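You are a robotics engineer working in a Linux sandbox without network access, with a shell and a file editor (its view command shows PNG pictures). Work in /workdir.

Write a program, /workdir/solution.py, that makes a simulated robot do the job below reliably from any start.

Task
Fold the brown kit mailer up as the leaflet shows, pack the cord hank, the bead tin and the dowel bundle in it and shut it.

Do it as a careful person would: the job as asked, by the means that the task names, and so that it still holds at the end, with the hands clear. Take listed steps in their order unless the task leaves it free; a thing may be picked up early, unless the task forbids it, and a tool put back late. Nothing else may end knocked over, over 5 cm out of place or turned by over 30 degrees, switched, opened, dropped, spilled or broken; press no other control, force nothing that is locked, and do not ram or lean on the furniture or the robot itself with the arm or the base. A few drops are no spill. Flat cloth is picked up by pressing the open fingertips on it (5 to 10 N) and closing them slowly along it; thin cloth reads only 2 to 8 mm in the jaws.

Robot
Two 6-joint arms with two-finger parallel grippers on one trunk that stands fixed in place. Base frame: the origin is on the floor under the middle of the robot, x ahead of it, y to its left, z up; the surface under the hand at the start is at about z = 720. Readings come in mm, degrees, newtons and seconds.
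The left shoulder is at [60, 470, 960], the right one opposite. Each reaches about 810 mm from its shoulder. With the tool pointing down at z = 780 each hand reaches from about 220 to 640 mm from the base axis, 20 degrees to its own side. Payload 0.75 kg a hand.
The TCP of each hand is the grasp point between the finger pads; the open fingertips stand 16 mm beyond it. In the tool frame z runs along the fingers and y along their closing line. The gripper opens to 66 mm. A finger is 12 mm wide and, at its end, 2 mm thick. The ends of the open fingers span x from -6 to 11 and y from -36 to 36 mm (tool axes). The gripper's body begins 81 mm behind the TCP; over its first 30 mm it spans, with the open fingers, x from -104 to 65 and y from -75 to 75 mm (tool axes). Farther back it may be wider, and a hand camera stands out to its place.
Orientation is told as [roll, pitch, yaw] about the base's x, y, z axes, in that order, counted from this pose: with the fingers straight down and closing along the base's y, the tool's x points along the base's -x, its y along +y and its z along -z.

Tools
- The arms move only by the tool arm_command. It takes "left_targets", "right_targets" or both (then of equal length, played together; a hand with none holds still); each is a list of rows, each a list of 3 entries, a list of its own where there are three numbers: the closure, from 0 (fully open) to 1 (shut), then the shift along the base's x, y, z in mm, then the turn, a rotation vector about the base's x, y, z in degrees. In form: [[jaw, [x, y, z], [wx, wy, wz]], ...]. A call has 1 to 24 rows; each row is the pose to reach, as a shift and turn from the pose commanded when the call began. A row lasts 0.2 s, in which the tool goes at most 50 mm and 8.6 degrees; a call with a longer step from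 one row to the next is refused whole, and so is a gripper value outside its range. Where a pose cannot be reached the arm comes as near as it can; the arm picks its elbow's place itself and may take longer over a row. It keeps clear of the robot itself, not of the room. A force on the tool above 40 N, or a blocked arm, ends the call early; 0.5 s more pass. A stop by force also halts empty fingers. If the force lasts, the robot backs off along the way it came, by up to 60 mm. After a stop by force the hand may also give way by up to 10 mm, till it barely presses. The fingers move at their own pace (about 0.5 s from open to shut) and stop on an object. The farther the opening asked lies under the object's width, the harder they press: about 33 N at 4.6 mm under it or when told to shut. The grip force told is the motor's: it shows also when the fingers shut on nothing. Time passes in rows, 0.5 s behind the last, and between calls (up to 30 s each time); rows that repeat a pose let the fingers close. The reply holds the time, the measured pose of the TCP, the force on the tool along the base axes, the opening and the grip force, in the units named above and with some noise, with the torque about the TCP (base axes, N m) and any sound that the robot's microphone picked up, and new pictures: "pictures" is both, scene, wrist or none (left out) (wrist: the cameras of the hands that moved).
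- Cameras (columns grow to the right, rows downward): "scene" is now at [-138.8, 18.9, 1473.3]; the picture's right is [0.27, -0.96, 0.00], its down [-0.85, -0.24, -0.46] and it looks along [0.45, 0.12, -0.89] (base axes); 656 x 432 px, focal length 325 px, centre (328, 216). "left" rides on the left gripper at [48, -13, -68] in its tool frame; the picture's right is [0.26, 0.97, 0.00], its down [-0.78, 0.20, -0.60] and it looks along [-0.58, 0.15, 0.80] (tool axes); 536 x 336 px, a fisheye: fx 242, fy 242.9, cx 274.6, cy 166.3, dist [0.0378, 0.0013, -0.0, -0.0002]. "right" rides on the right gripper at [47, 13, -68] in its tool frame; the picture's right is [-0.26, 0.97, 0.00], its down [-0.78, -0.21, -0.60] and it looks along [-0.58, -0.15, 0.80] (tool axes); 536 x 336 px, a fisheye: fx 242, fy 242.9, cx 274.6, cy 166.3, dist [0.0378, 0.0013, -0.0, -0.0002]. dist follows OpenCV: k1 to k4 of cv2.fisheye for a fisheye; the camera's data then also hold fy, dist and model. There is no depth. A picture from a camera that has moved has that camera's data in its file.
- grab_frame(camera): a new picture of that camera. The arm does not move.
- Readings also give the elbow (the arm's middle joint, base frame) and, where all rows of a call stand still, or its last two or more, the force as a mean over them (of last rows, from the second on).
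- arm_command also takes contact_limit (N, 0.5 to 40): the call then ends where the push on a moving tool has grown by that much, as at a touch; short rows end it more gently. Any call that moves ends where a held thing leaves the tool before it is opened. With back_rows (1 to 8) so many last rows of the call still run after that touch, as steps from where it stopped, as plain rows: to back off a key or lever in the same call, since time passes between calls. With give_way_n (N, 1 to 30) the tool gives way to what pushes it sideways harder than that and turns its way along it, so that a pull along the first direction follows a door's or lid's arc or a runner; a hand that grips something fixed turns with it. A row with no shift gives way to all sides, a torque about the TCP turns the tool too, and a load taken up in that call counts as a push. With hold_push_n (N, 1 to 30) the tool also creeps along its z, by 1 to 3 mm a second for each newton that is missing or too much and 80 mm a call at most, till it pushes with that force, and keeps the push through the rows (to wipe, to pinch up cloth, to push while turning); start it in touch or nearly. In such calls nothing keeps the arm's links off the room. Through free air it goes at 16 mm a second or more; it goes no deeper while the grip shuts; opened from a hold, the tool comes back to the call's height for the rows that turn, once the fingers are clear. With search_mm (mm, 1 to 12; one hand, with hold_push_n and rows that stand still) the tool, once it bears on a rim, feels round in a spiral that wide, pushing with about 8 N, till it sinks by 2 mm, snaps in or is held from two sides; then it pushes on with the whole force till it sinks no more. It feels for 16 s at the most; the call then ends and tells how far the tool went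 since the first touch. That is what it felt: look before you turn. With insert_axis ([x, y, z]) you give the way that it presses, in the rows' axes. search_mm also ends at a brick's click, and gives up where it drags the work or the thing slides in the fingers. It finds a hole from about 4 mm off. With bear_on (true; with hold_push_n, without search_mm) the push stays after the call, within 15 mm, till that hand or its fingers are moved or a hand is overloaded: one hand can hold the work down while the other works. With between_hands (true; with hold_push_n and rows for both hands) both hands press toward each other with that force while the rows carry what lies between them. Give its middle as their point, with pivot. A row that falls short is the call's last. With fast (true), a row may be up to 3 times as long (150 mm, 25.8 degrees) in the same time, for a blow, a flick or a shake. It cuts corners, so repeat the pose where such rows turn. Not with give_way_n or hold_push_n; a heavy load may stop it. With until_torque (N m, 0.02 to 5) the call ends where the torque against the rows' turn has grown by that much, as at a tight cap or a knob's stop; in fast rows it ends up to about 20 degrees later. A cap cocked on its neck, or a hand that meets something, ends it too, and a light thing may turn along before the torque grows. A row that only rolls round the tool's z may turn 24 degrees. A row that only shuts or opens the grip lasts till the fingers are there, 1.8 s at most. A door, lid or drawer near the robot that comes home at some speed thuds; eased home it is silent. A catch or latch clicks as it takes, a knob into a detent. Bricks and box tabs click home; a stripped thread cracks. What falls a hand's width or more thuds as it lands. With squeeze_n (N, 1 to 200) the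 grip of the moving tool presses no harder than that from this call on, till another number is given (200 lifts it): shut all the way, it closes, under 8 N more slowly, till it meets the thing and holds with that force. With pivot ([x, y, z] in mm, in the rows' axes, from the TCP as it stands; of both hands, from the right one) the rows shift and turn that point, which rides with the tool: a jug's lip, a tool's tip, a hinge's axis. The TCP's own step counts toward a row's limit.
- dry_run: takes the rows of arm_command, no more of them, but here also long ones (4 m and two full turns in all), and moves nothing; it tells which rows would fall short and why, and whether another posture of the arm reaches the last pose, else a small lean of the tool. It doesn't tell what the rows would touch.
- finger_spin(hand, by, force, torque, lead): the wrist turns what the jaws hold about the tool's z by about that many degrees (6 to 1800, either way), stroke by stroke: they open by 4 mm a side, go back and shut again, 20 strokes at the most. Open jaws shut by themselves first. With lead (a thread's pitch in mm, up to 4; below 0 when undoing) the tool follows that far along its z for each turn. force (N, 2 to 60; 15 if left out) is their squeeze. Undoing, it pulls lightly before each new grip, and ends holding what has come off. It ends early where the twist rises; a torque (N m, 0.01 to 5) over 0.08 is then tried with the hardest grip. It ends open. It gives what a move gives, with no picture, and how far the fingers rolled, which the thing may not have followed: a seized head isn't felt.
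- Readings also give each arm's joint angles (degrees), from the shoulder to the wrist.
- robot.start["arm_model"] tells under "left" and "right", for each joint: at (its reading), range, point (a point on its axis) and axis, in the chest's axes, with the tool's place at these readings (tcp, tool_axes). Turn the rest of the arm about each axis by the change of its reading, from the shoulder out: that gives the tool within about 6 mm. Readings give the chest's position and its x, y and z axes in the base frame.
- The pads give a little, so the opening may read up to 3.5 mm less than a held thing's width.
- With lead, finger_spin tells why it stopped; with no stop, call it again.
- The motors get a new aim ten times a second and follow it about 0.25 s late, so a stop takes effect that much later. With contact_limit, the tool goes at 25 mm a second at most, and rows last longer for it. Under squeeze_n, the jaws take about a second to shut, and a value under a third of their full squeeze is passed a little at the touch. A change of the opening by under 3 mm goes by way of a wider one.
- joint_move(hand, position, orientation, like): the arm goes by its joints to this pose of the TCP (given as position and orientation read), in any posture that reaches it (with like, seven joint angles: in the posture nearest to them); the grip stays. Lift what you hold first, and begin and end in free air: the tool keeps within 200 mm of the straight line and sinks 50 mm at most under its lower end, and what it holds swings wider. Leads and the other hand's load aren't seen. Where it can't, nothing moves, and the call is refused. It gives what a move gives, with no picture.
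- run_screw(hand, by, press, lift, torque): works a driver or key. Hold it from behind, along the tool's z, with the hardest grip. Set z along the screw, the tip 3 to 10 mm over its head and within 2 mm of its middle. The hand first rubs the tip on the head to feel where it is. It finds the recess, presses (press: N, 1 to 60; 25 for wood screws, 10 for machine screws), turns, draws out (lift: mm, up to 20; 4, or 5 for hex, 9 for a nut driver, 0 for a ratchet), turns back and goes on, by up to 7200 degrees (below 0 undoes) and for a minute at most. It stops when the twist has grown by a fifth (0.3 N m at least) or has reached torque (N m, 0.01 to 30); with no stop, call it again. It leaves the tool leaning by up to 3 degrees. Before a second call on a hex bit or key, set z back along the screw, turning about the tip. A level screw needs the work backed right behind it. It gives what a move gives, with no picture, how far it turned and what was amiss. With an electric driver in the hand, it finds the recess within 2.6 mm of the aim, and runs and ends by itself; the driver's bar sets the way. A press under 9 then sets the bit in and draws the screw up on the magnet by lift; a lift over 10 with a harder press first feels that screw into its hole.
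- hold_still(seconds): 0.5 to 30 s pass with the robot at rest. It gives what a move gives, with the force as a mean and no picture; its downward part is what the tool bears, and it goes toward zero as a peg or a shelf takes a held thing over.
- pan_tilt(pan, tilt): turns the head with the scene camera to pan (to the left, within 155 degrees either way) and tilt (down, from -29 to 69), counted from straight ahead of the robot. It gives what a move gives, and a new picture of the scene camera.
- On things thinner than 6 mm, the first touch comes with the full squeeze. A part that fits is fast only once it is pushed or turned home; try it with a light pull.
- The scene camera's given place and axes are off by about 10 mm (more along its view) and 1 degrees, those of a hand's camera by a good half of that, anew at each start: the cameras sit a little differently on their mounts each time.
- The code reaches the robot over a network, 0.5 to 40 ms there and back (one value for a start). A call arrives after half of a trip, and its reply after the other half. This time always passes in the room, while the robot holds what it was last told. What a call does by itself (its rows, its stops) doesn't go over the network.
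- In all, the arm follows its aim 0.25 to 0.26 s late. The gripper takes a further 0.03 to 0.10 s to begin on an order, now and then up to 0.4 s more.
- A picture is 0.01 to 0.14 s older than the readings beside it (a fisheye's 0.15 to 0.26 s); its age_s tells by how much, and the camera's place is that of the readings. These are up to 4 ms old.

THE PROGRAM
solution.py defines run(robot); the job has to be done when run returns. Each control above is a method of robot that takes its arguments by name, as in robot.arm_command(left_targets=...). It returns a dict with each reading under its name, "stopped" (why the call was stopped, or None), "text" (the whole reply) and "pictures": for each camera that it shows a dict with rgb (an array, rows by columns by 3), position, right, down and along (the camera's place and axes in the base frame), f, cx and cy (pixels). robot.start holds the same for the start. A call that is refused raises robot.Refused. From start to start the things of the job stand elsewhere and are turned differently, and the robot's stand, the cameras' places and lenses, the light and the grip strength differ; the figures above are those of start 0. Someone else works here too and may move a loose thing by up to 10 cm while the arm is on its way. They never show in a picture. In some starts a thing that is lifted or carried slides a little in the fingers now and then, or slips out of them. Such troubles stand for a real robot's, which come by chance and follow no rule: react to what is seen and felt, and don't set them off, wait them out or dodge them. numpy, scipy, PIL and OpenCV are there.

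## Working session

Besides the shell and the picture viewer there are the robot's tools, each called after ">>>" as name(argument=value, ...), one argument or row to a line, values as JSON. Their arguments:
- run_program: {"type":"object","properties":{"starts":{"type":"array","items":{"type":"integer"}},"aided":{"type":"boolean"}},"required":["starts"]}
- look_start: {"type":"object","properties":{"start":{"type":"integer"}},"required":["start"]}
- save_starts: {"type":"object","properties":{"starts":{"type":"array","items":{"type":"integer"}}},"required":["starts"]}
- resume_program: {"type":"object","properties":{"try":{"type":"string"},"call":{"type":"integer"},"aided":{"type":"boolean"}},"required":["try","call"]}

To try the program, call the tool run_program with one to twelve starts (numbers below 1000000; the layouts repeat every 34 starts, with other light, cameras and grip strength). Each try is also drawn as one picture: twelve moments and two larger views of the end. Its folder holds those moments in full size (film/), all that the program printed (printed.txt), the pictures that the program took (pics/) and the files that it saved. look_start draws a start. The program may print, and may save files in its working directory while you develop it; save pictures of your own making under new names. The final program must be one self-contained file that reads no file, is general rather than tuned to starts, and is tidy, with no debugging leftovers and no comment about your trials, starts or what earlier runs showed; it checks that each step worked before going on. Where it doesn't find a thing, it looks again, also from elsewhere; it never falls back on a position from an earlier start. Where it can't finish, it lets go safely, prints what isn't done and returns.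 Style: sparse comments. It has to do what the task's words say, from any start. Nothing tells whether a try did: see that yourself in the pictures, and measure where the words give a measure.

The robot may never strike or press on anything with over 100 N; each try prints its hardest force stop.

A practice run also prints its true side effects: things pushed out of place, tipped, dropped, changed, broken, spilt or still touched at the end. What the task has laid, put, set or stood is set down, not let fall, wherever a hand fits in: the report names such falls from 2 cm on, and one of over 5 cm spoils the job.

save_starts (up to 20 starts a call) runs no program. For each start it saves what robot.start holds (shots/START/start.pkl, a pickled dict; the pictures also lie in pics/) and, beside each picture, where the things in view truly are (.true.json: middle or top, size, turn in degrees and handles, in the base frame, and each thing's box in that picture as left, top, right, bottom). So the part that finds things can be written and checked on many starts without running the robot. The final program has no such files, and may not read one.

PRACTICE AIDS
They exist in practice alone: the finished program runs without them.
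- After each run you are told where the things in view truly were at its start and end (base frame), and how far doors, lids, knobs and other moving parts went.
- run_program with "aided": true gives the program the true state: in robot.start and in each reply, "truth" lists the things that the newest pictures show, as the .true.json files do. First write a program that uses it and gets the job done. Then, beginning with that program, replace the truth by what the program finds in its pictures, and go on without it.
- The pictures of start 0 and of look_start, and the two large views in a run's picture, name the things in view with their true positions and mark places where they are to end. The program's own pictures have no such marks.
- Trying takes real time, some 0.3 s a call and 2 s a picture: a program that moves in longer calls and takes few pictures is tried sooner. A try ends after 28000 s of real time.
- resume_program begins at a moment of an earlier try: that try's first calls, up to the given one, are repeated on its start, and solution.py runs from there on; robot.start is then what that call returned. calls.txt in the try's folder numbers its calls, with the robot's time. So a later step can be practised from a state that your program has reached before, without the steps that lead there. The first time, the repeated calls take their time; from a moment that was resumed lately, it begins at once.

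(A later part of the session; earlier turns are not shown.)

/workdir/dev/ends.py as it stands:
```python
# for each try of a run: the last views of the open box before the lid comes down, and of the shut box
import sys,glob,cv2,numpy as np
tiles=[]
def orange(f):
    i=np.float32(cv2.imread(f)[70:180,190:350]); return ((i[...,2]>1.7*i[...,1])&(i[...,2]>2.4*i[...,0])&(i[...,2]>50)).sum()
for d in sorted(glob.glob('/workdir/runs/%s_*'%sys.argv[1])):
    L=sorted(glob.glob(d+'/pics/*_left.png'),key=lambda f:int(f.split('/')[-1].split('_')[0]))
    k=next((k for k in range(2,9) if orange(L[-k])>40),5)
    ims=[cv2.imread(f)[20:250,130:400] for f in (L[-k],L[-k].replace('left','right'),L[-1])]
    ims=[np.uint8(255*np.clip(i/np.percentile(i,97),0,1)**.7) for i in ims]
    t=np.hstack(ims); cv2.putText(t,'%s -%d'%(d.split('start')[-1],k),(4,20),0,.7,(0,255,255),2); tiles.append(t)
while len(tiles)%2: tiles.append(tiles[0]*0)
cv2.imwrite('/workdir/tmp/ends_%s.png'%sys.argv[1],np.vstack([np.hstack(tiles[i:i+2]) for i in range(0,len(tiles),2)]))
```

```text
truly, parts that move: brown kit mailer right back ear turns from 90 (shut) to 0 (open) degrees: 0 at the start, -18.6 to 146.1 on the way, 89.4 at the end; brown kit mailer back wall turns from 90 (shut) to 0 (open) degrees: -0 at the start, -0 to 95.4 on the way, 89.6 at the end; brown kit mailer right lid wing turns from 90 (shut) to 0 (open) degrees: 0 at the start, -14.6 to 157.7 on the way, 93.5 at the end; brown kit mailer lid turns from 90 (shut) to 0 (open) degrees: -0 at the start, -4.8 to 95.8 on the way, 92.9 at the end; brown kit mailer right outer wall turns from 90 (shut) to 0 (open) degrees: -0 at the start, -1.8 to 90.6 on the way, 89.5 at the end; brown kit mailer right wall top turns from 90 (shut) to 0 (open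) degrees: 0 at the start, -1 to 90.2 on the way, 88.1 at the end; brown kit mailer right inner wall turns from 90 (shut) to 0 (open) degrees: 0 at the start, 0 to 109.3 on the way, 91.1 at the end; brown kit mailer left inner wall turns from 90 (shut) to 0 (open) degrees: 0 at the start, 0 to 110 on the way, 86.5 at the end
The mailer is folded, packed and shut.

start 6042: the program ran to its end; ended at 1174 s after 478 calls; force stops 0; side effects: none; picture: runs/106_start6042/film.png
truly, at the start (base frame, mm): brown kit mailer middle [319.0, -47.0, 721.0], turned -97.0 degrees; cord hank middle [490.0, 165.0, 730.0], turned -179.0 degrees; brown kit mailer inside top [323.0, -47.0, 723.0], turned -97.0 degrees; bead tin middle [565.0, 242.0, 730.0], turned -82.0 degrees; dowel bundle middle [395.0, -361.0, 728.0], turned -21.0 degrees; brown kit mailer left inner wall middle [342.0, 138.0, 721.0], turned to 0.0 degrees (shut 90.0, open 0.0); brown kit mailer left wall top middle [338.0, 107.0, 721.0], turned to 0.0 degrees (shut 90.0, open 0.0); brown kit mailer left outer wall middle [334.0, 75.0, 721.0], turned to -0.0 degrees (shut 90.0, open 0.0); brown kit mailer left back ear middle [414.0, 56.0, 721.0], turned to 0.0 degrees (shut 90.0, open 0.0); brown kit mailer left front ear middle [252.0, 76.0, 721.0], turned to -0.0 degrees (shut 90.0, open 0.0); brown kit mailer left lid wing middle [496.0, 35.0, 721.0], turned to 0.0 degrees (shut 90.0, open 0.0); yellow cord peg middle [327.0, 367.0, 730.0], turned -90.0 degrees; brown kit mailer right outer wall middle [304.0, -169.0, 721.0], turned to -0.0 degrees (shut 90.0, open 0.0); brown kit mailer right back ear middle [386.0, -170.0, 721.0], turned to 0.0 degrees (shut 90.0, open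 0.0); brown kit mailer back wall middle [402.0, -57.0, 721.0], turned to -0.0 degrees (shut 90.0, open 0.0); brown kit mailer right wall top middle [300.0, -201.0, 721.0], turned to 0.0 degrees (shut 90.0, open 0.0)
truly, at the end (base frame, mm): brown kit mailer left wall top middle [403.0, 70.0, 780.0], turned to 90.3 degrees (shut 90.0, open 0.0); brown kit mailer right wall top middle [417.0, -110.0, 780.0], turned to 89.4 degrees (shut 90.0, open 0.0); brown kit mailer left lid wing middle [404.0, 61.0, 756.0], turned to 92.8 degrees (shut 90.0, open 0.0); brown kit mailer left outer wall middle [403.0, 73.0, 751.0], turned to 89.5 degrees (shut 90.0, open 0.0); brown kit mailer left inner wall middle [403.0, 66.0, 751.0], turned to 89.0 degrees (shut 90.0, open 0.0); brown kit mailer right outer wall middle [417.0, -113.0, 751.0], turned to 89.5 degrees (shut 90.0, open 0.0); brown kit mailer right lid wing middle [416.0, -100.0, 756.0], turned to 94.0 degrees (shut 90.0, open 0.0); brown kit mailer right inner wall middle [416.0, -106.0, 751.0], turned to 89.9 degrees (shut 90.0, open 0.0); brown kit mailer lid middle [410.0, -20.0, 777.0], turned to 91.2 degrees (shut 90.0, open 0.0); brown kit mailer front wall middle [356.0, -24.0, 750.0], turned to 89.1 degrees (shut 90.0, open 0.0); brown kit mailer back wall middle [463.0, -16.0, 751.0], turned to 91.3 degrees (shut 90.0, open 0.0); yellow cord peg middle [327.0, 367.0, 730.0], turned -90.0 degrees; yellow swag cord middle [239.0, 435.0, 724.0]; green cord peg middle [492.0, 418.0, 730.0], turned -90.0 degrees; green swag cord middle [422.0, 460.0, 725.0]; mailer leaflet middle [709.0, -30.0, 838.0], turned -90.0 degrees
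truly, parts that move: brown kit mailer left inner wall turns from 90 (shut) to 0 (open) degrees: 0 at the start, 0 to 108.8 on the way, 89 at the end; brown kit mailer left wall top turns from 90 (shut) to 0 (open) degrees: 0 at the start, -0.8 to 95.4 on the way, 90.3 at the end; brown kit mailer left outer wall turns from 90 (shut) to 0 (open) degrees: -0 at the start, -0.6 to 90.6 on the way, 89.5 at the end; brown kit mailer left back ear turns from 90 (shut) to 0 (open) degrees: 0 at the start, -19.1 to 150.8 on the way, 89.4 at the end; brown kit mailer left front ear turns from 90 (shut) to 0 (open) degrees: -0 at the start, -22.6 to 150.1 on the way, 89.5 at the end; brown kit mailer left lid wing turns from 90 (shut) to 0 (open) degrees: 0 at the start, -1.8 to 156.5 on the way, 92.8 at the end; brown kit mailer right outer wall turns from 90 (shut) to 0 (open) degrees: -0 at the start, -0 to 90.5 on the way, 89.5 at the end; brown kit mailer right back ear turns from 90 (shut) to 0 (open) degrees: 0 at the start, -19.1 to 146.5 on the way, 89.5 at the end
The mailer is folded, packed and shut.

start 6044: the program ran to its end; ended at 1164 s after 460 calls; force stops 0; side effects: none; picture: runs/106_start6044/film.png
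truly, at the start (base frame, mm): brown kit mailer middle [314.0, 117.0, 721.0], turned -109.0 degrees; cord hank middle [503.0, 351.0, 730.0], turned -163.0 degrees; brown kit mailer inside top [318.0, 115.0, 723.0], turned -109.0 degrees; bead tin middle [530.0, 276.0, 730.0], turned 162.0 degrees; dowel bundle middle [463.0, -222.0, 728.0], turned 103.0 degrees; brown kit mailer right back ear middle [354.0, -18.0, 721.0], turned to 0.0 degrees (shut 90.0, open 0.0); brown kit mailer right outer wall middle [274.0, 1.0, 721.0], turned to -0.0 degrees (shut 90.0, open 0.0); brown kit mailer right lid wing middle [436.0, -35.0, 721.0], turned to 0.0 degrees (shut 90.0, open 0.0); brown kit mailer left inner wall middle [375.0, 293.0, 721.0], turned to 0.0 degrees (shut 90.0, open 0.0); brown kit mailer right wall top middle [263.0, -30.0, 721.0], turned to 0.0 degrees (shut 90.0, open 0.0); brown kit mailer left wall top middle [365.0, 263.0, 721.0], turned to 0.0 degrees (shut 90.0, open 0.0); brown kit mailer back wall middle [393.0, 89.0, 721.0], turned to -0.0 degrees (shut 90.0, open 0.0); brown kit mailer right inner wall middle [253.0, -60.0, 721.0], turned to 0.0 degrees (shut 90.0, open 0.0); brown kit mailer left outer wall middle [354.0, 232.0, 721.0], turned to -0.0 degrees (shut 90.0, open 0.0); brown kit mailer left front ear middle [274.0, 251.0, 721.0], turned to -0.0 degrees (shut 90.0, open 0.0); brown kit mailer lid middle [469.0, 62.0, 721.0], turned to -0.0 degrees (shut 90.0, open 0.0)
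truly, at the end (base frame, mm): brown kit mailer left wall top middle [401.0, 97.0, 780.0], turned to 88.8 degrees (shut 90.0, open 0.0); brown kit mailer right wall top middle [393.0, -83.0, 780.0], turned to 88.1 degrees (shut 90.0, open 0.0); brown kit mailer left lid wing middle [401.0, 87.0, 756.0], turned to 94.0 degrees (shut 90.0, open 0.0); brown kit mailer left outer wall middle [401.0, 100.0, 751.0], turned to 89.5 degrees (shut 90.0, open 0.0); brown kit mailer left inner wall middle [401.0, 93.0, 751.0], turned to 90.5 degrees (shut 90.0, open 0.0); brown kit mailer right lid wing middle [394.0, -73.0, 756.0], turned to 95.1 degrees (shut 90.0, open 0.0); brown kit mailer right outer wall middle [393.0, -87.0, 751.0], turned to 89.5 degrees (shut 90.0, open 0.0); brown kit mailer right inner wall middle [393.0, -80.0, 751.0], turned to 91.2 degrees (shut 90.0, open 0.0); brown kit mailer lid middle [397.0, 7.0, 778.0], turned to 90.8 degrees (shut 90.0, open 0.0); brown kit mailer front wall middle [342.0, 9.0, 750.0], turned to 89.1 degrees (shut 90.0, open 0.0); brown kit mailer tuck flap middle [345.0, 9.0, 750.0], turned to 88.8 degrees (shut 90.0, open 0.0); brown kit mailer back wall middle [450.0, 4.0, 751.0], turned to 91.3 degrees (shut 90.0, open 0.0); yellow cord peg middle [377.0, 467.0, 730.0], turned -90.0 degrees; yellow swag cord middle [289.0, 535.0, 724.0]; mailer leaflet middle [759.0, 70.0, 838.0], turned -90.0 degrees; green cord peg middle [542.0, 518.0, 730.0], turned -90.0 degrees
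truly, parts that move: brown kit mailer right back ear turns from 90 (shut) to 0 (open) degrees: 0 at the start, -17.6 to 146.9 on the way, 89.5 at the end; brown kit mailer right outer wall turns from 90 (shut) to 0 (open) degrees: -0 at the start, -1.8 to 91 on the way, 89.5 at the end; brown kit mailer right lid wing turns from 90 (shut) to 0 (open) degrees: 0 at the start, -18.3 to 160.3 on the way, 95.1 at the end; brown kit mailer left inner wall turns from 90 (shut) to 0 (open) degrees: 0 at the start, 0 to 108.8 on the way, 90.5 at the end; brown kit mailer right wall top turns from 90 (shut) to 0 (open) degrees: 0 at the start, -0.8 to 90.6 on the way, 88.1 at the end; brown kit mailer left wall top turns from 90 (shut) to 0 (open) degrees: 0 at the start, -0.9 to 90.2 on the way, 88.8 at the end; brown kit mailer back wall turns from 90 (shut) to 0 (open) degrees: -0 at the start, -0 to 94.5 on the way, 91.3 at the end; brown kit mailer right inner wall turns from 90 (shut) to 0 (open) degrees: 0 at the start, 0 to 109.4 on the way, 91.2 at the end
The mailer is folded, packed and shut.

start 6047: the program ran to its end; ended at 1271 s after 527 calls; force stops 0; side effects: none; picture: runs/106_start6047/film.png
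truly, at the start (base frame, mm): brown kit mailer middle [320.0, 11.0, 721.0], turned -120.0 degrees; cord hank middle [424.0, 289.0, 730.0], turned -149.0 degrees; brown kit mailer inside top [324.0, 9.0, 723.0], turned -120.0 degrees; bead tin middle [257.0, 243.0, 730.0], turned -170.0 degrees; dowel bundle middle [370.0, -285.0, 728.0], turned 78.0 degrees; brown kit mailer right back ear middle [334.0, -129.0, 721.0], turned to 0.0 degrees (shut 90.0, open 0.0); brown kit mailer back wall middle [392.0, -31.0, 721.0], turned to -0.0 degrees (shut 90.0, open 0.0); brown kit mailer right outer wall middle [259.0, -95.0, 721.0], turned to -0.0 degrees (shut 90.0, open 0.0); brown kit mailer right wall top middle [242.0, -123.0, 721.0], turned to 0.0 degrees (shut 90.0, open 0.0); brown kit mailer right lid wing middle [411.0, -162.0, 721.0], turned to 0.0 degrees (shut 90.0, open 0.0); brown kit mailer lid middle [463.0, -72.0, 721.0], turned to -0.0 degrees (shut 90.0, open 0.0); brown kit mailer right inner wall middle [226.0, -150.0, 721.0], turned to 0.0 degrees (shut 90.0, open 0.0); brown kit mailer right front ear middle [193.0, -46.0, 721.0], turned to -0.0 degrees (shut 90.0, open 0.0); brown kit mailer front wall middle [249.0, 52.0, 721.0], turned to 0.0 degrees (shut 90.0, open 0.0); brown kit mailer left back ear middle [448.0, 68.0, 721.0], turned to 0.0 degrees (shut 90.0, open 0.0); brown kit mailer left outer wall middle [382.0, 117.0, 721.0], turned to -0.0 degrees (shut 90.0, open 0.0)
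truly, at the end (base frame, mm): brown kit mailer left wall top middle [390.0, 118.0, 780.0], turned to 88.1 degrees (shut 90.0, open 0.0); brown kit mailer right wall top middle [404.0, -62.0, 780.0], turned to 88.0 degrees (shut 90.0, open 0.0); brown kit mailer left lid wing middle [391.0, 109.0, 756.0], turned to 91.7 degrees (shut 90.0, open 0.0); brown kit mailer left outer wall middle [389.0, 121.0, 751.0], turned to 89.5 degrees (shut 90.0, open 0.0); brown kit mailer left inner wall middle [390.0, 114.0, 751.0], turned to 91.2 degrees (shut 90.0, open 0.0); brown kit mailer right lid wing middle [404.0, -53.0, 756.0], turned to 93.8 degrees (shut 90.0, open 0.0); brown kit mailer right outer wall middle [404.0, -66.0, 751.0], turned to 89.5 degrees (shut 90.0, open 0.0); brown kit mailer right inner wall middle [404.0, -58.0, 751.0], turned to 91.3 degrees (shut 90.0, open 0.0); brown kit mailer lid middle [397.0, 28.0, 777.0], turned to 91.1 degrees (shut 90.0, open 0.0); brown kit mailer front wall middle [343.0, 23.0, 750.0], turned to 89.1 degrees (shut 90.0, open 0.0); brown kit mailer back wall middle [450.0, 32.0, 751.0], turned to 91.3 degrees (shut 90.0, open 0.0); yellow cord peg middle [327.0, 417.0, 730.0], turned -90.0 degrees; yellow swag cord middle [239.0, 485.0, 724.0]; green cord peg middle [492.0, 468.0, 730.0], turned -90.0 degrees; green swag cord middle [422.0, 510.0, 725.0]; mailer leaflet middle [709.0, 20.0, 838.0], turned -90.0 degrees
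truly, parts that move: brown kit mailer right back ear turns from 90 (shut) to 0 (open) degrees: 0 at the start, -19.3 to 147.9 on the way, 89.5 at the end; brown kit mailer back wall turns from 90 (shut) to 0 (open) degrees: -0 at the start, -0 to 94.9 on the way, 91.3 at the end; brown kit mailer right outer wall turns from 90 (shut) to 0 (open) degrees: -0 at the start, -0.5 to 91 on the way, 89.5 at the end; brown kit mailer right wall top turns from 90 (shut) to 0 (open) degrees: 0 at the start, -0.7 to 95.8 on the way, 88 at the end; brown kit mailer right lid wing turns from 90 (shut) to 0 (open) degrees: 0 at the start, -18.8 to 158.3 on the way, 93.8 at the end; brown kit mailer lid turns from 90 (shut) to 0 (open) degrees: -0 at the start, -5 to 91.2 on the way, 91.1 at the end; brown kit mailer right inner wall turns from 90 (shut) to 0 (open) degrees: 0 at the start, 0 to 108.6 on the way, 91.3 at the end; brown kit mailer right front ear turns from 90 (shut) to 0 (open) degrees: -0 at the start, -11.8 to 151.3 on the way, 89.5 at the end
The mailer is folded, packed and shut.

start 6049: the program ran to its end; ended at 1206 s after 488 calls; force stops 0; side effects: none; picture: runs/106_start6049/film.png
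truly, at the start (base frame, mm): brown kit mailer middle [348.0, 32.0, 721.0], turned -75.0 degrees; cord hank middle [410.0, 279.0, 730.0], turned 98.0 degrees; brown kit mailer inside top [351.0, 34.0, 723.0], turned -75.0 degrees; bead tin middle [482.0, 324.0, 730.0], turned -30.0 degrees; dowel bundle middle [538.0, -269.0, 728.0], turned 158.0 degrees; yellow cord peg middle [377.0, 417.0, 730.0], turned -90.0 degrees; brown kit mailer right front ear middle [299.0, -99.0, 721.0], turned to -0.0 degrees (shut 90.0, open 0.0); brown kit mailer left back ear middle [396.0, 164.0, 721.0], turned to 0.0 degrees (shut 90.0, open 0.0); brown kit mailer left inner wall middle [298.0, 212.0, 721.0], turned to 0.0 degrees (shut 90.0, open 0.0); brown kit mailer right wall top middle [389.0, -117.0, 721.0], turned to 0.0 degrees (shut 90.0, open 0.0); brown kit mailer right outer wall middle [380.0, -86.0, 721.0], turned to -0.0 degrees (shut 90.0, open 0.0); brown kit mailer right inner wall middle [397.0, -147.0, 721.0], turned to 0.0 degrees (shut 90.0, open 0.0); brown kit mailer left lid wing middle [479.0, 176.0, 721.0], turned to 0.0 degrees (shut 90.0, open 0.0); brown kit mailer left wall top middle [306.0, 182.0, 721.0], turned to 0.0 degrees (shut 90.0, open 0.0); brown kit mailer left outer wall middle [315.0, 151.0, 721.0], turned to -0.0 degrees (shut 90.0, open 0.0); brown kit mailer right back ear middle [456.0, -55.0, 721.0], turned to 0.0 degrees (shut 90.0, open 0.0)
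truly, at the end (base frame, mm): brown kit mailer left wall top middle [410.0, 102.0, 779.0], turned to 91.0 degrees (shut 90.0, open 0.0); brown kit mailer right wall top middle [411.0, -78.0, 780.0], turned to 88.6 degrees (shut 90.0, open 0.0); brown kit mailer left lid wing middle [411.0, 93.0, 756.0], turned to 92.1 degrees (shut 90.0, open 0.0); brown kit mailer left outer wall middle [410.0, 105.0, 751.0], turned to 89.5 degrees (shut 90.0, open 0.0); brown kit mailer right lid wing middle [411.0, -69.0, 756.0], turned to 92.3 degrees (shut 90.0, open 0.0); brown kit mailer right outer wall middle [411.0, -82.0, 751.0], turned to 89.5 degrees (shut 90.0, open 0.0); brown kit mailer left inner wall middle [410.0, 98.0, 751.0], turned to 88.3 degrees (shut 90.0, open 0.0); brown kit mailer right inner wall middle [411.0, -75.0, 751.0], turned to 90.7 degrees (shut 90.0, open 0.0); brown kit mailer lid middle [411.0, 12.0, 777.0], turned to 91.1 degrees (shut 90.0, open 0.0); brown kit mailer front wall middle [356.0, 12.0, 750.0], turned to 89.1 degrees (shut 90.0, open 0.0); brown kit mailer back wall middle [464.0, 12.0, 751.0], turned to 91.3 degrees (shut 90.0, open 0.0); yellow cord peg middle [377.0, 417.0, 730.0], turned -90.0 degrees; yellow swag cord middle [289.0, 485.0, 724.0]; green cord peg middle [542.0, 468.0, 730.0], turned -90.0 degrees; green swag cord middle [472.0, 510.0, 725.0]; yellow cord peg middle [377.0, 553.0, 730.0], turned -90.0 degrees
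truly, parts that move: brown kit mailer right front ear turns from 90 (shut) to 0 (open) degrees: -0 at the start, -10.8 to 148.8 on the way, 89.5 at the end; brown kit mailer left back ear turns from 90 (shut) to 0 (open) degrees: 0 at the start, -20.2 to 143.9 on the way, 89.5 at the end; brown kit mailer left inner wall turns from 90 (shut) to 0 (open) degrees: 0 at the start, 0 to 109.4 on the way, 88.3 at the end; brown kit mailer right wall top turns from 90 (shut) to 0 (open) degrees: 0 at the start, -0.7 to 93.8 on the way, 88.6 at the end; brown kit mailer right outer wall turns from 90 (shut) to 0 (open) degrees: -0 at the start, -1.1 to 90.6 on the way, 89.5 at the end; brown kit mailer right inner wall turns from 90 (shut) to 0 (open) degrees: 0 at the start, -0.2 to 109 on the way, 90.7 at the end; brown kit mailer left lid wing turns from 90 (shut) to 0 (open) degrees: 0 at the start, 0 to 155.5 on the way, 92.1 at the end; brown kit mailer left wall top turns from 90 (shut) to 0 (open) degrees: 0 at the start, -0.9 to 93.2 on the way, 91 at the end
The mailer is folded, packed and shut.
```

```bash
cd /workdir && python3 dev/ends.py 106 && cmp solution.py runs/106_start6049/solution.py && echo "solution.py is the tested file"; grep -nE "open\(|imwrite|pickle|truth|np\.load|np\.save" solution.py; grep -n "#" solution.py | head -40
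```

```text
solution.py is the tested file
28:# ---------------------------------------------------------------- geometry
75:# ---------------------------------------------------------------- arms
79:STIFFNESS = vec(1., 4.6, 4., .9, 3., .2)  # N m per degree
82:# A waypoint: the point between the fingertips, the tool's axes, the opening and a force to exert there.
247:                # A flap slid off the fingers. The stop has eased both hands, so both take up their aims again.
280:# ---------------------------------------------------------------- pictures
385:# ---------------------------------------------------------------- the flat blank
386:# Box frame: origin under the base's middle, x toward the lid, y to the left.
487:# ---------------------------------------------------------------- calibration
489:CARD_TINT = vec(.13, 0, -.25)  # logarithm of red, green and blue against green
572:# ---------------------------------------------------------------- the hinged panels
613:# ---------------------------------------------------------------- room for the hands
651:# ---------------------------------------------------------------- the mailer in pictures
860:# ---------------------------------------------------------------- the things in pictures
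862:# corner: radius of the outline's corners; band: width of the paper band; level: the height at which the outline shows;
863:# warmth: the range of the thing's own; contrast: how warmth and brightness count at its outline.
901:        # Glare pales the colours, and a washed-out patch tells little.
948:# ---------------------------------------------------------------- getting about
951:DECK, TRUNK = (168., 880.), 132.  # the robot itself: front edge and top of its deck, front of its trunk
1094:    # ------------------------------------------------------------ looking
1172:# ---------------------------------------------------------------- folding
1173:# A crease keeps a little over half of the angle that it was bent to, so flaps are bent well past square.
1230:            # The arm is stiffest along itself, so the push leans that way.
1658:# ---------------------------------------------------------------- packing
1661:LOOKOUTS = [(430, 380, 240, 90), (500, 270, 230, 180), (430, 220, 240, 90), (340, 270, 260, 0)]  # x, y, height, roll
1663:# Where a thing goes in the box, and how the hand tilts to get by the lid.
1832:        with suppress(Trouble):  # if it shows nowhere, it lies where the fingers let go of it
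1868:# ---------------------------------------------------------------- the job
```

View /workdir/tmp/ends_106.png

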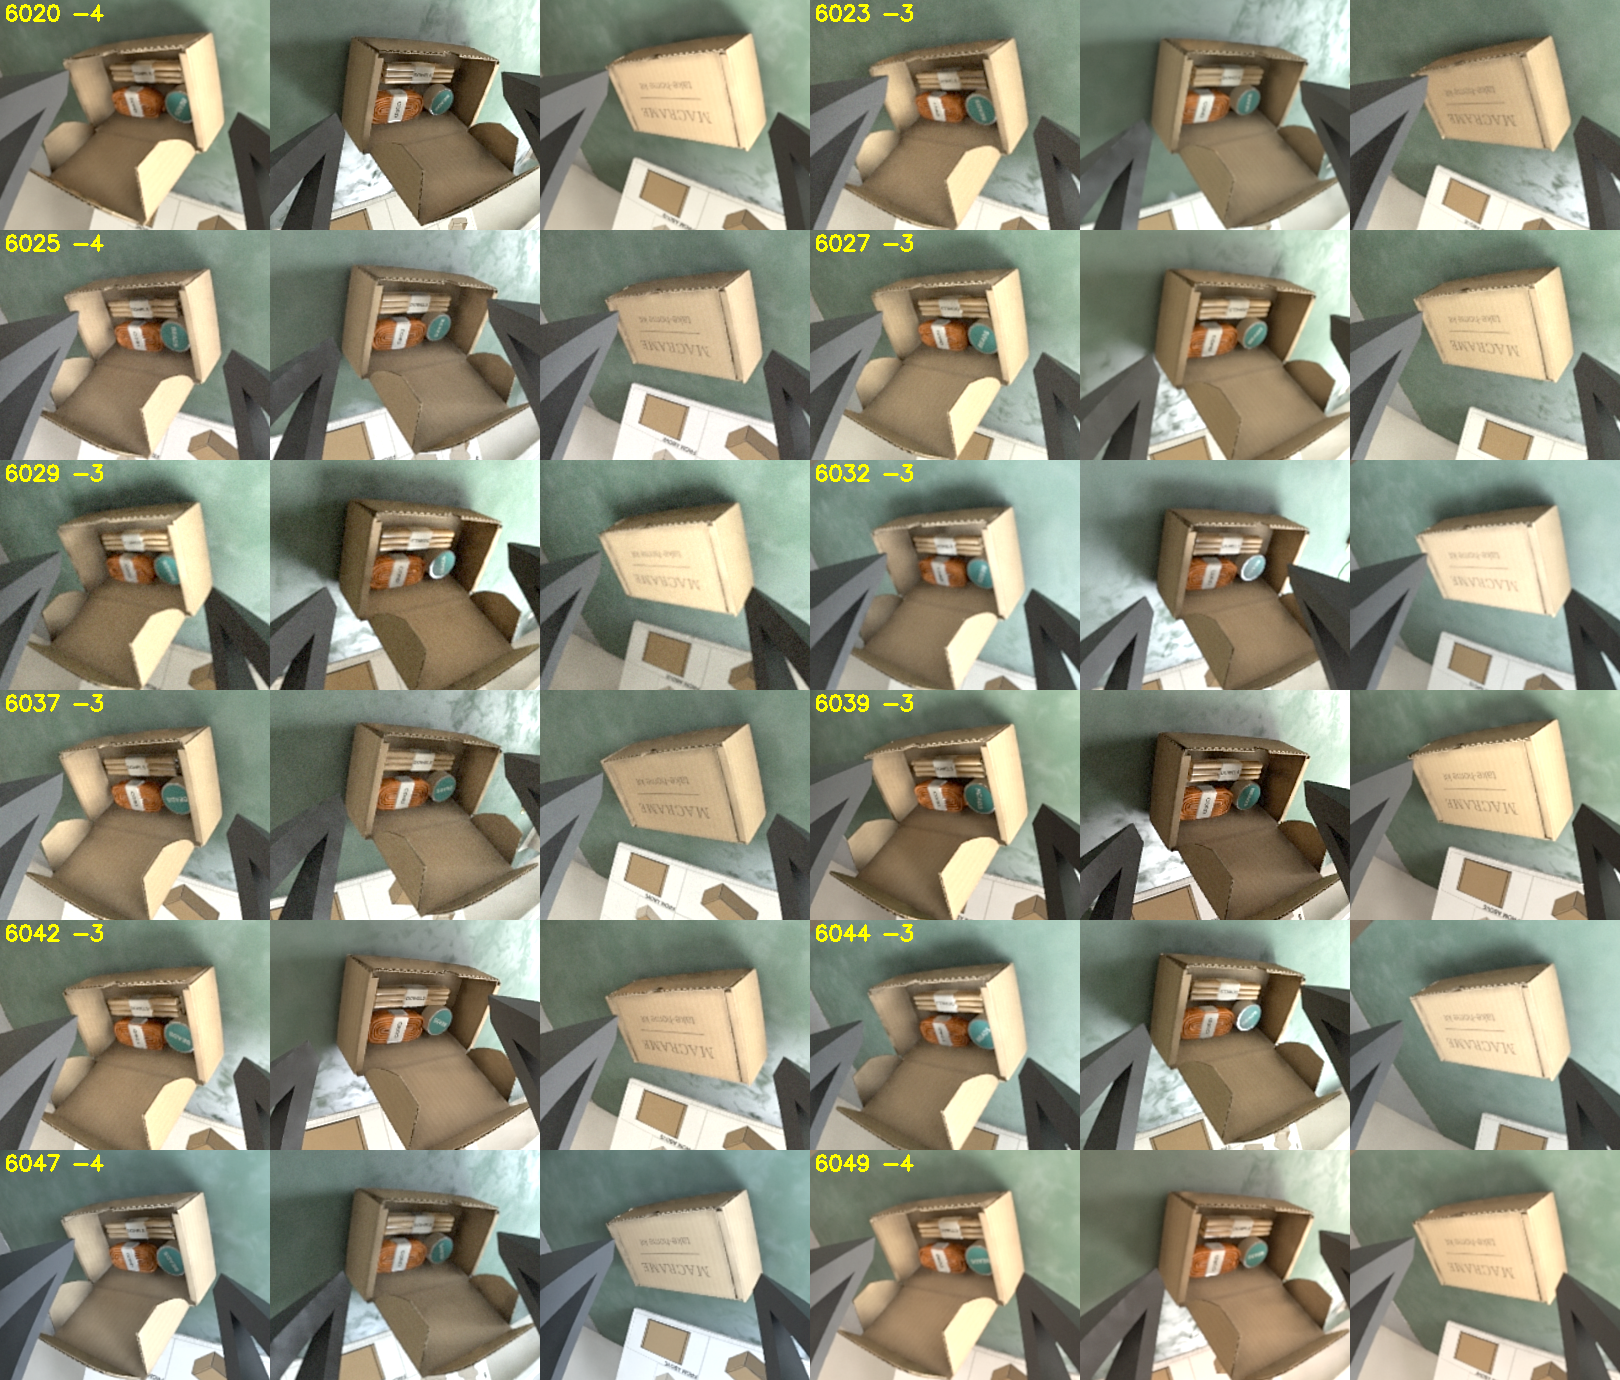

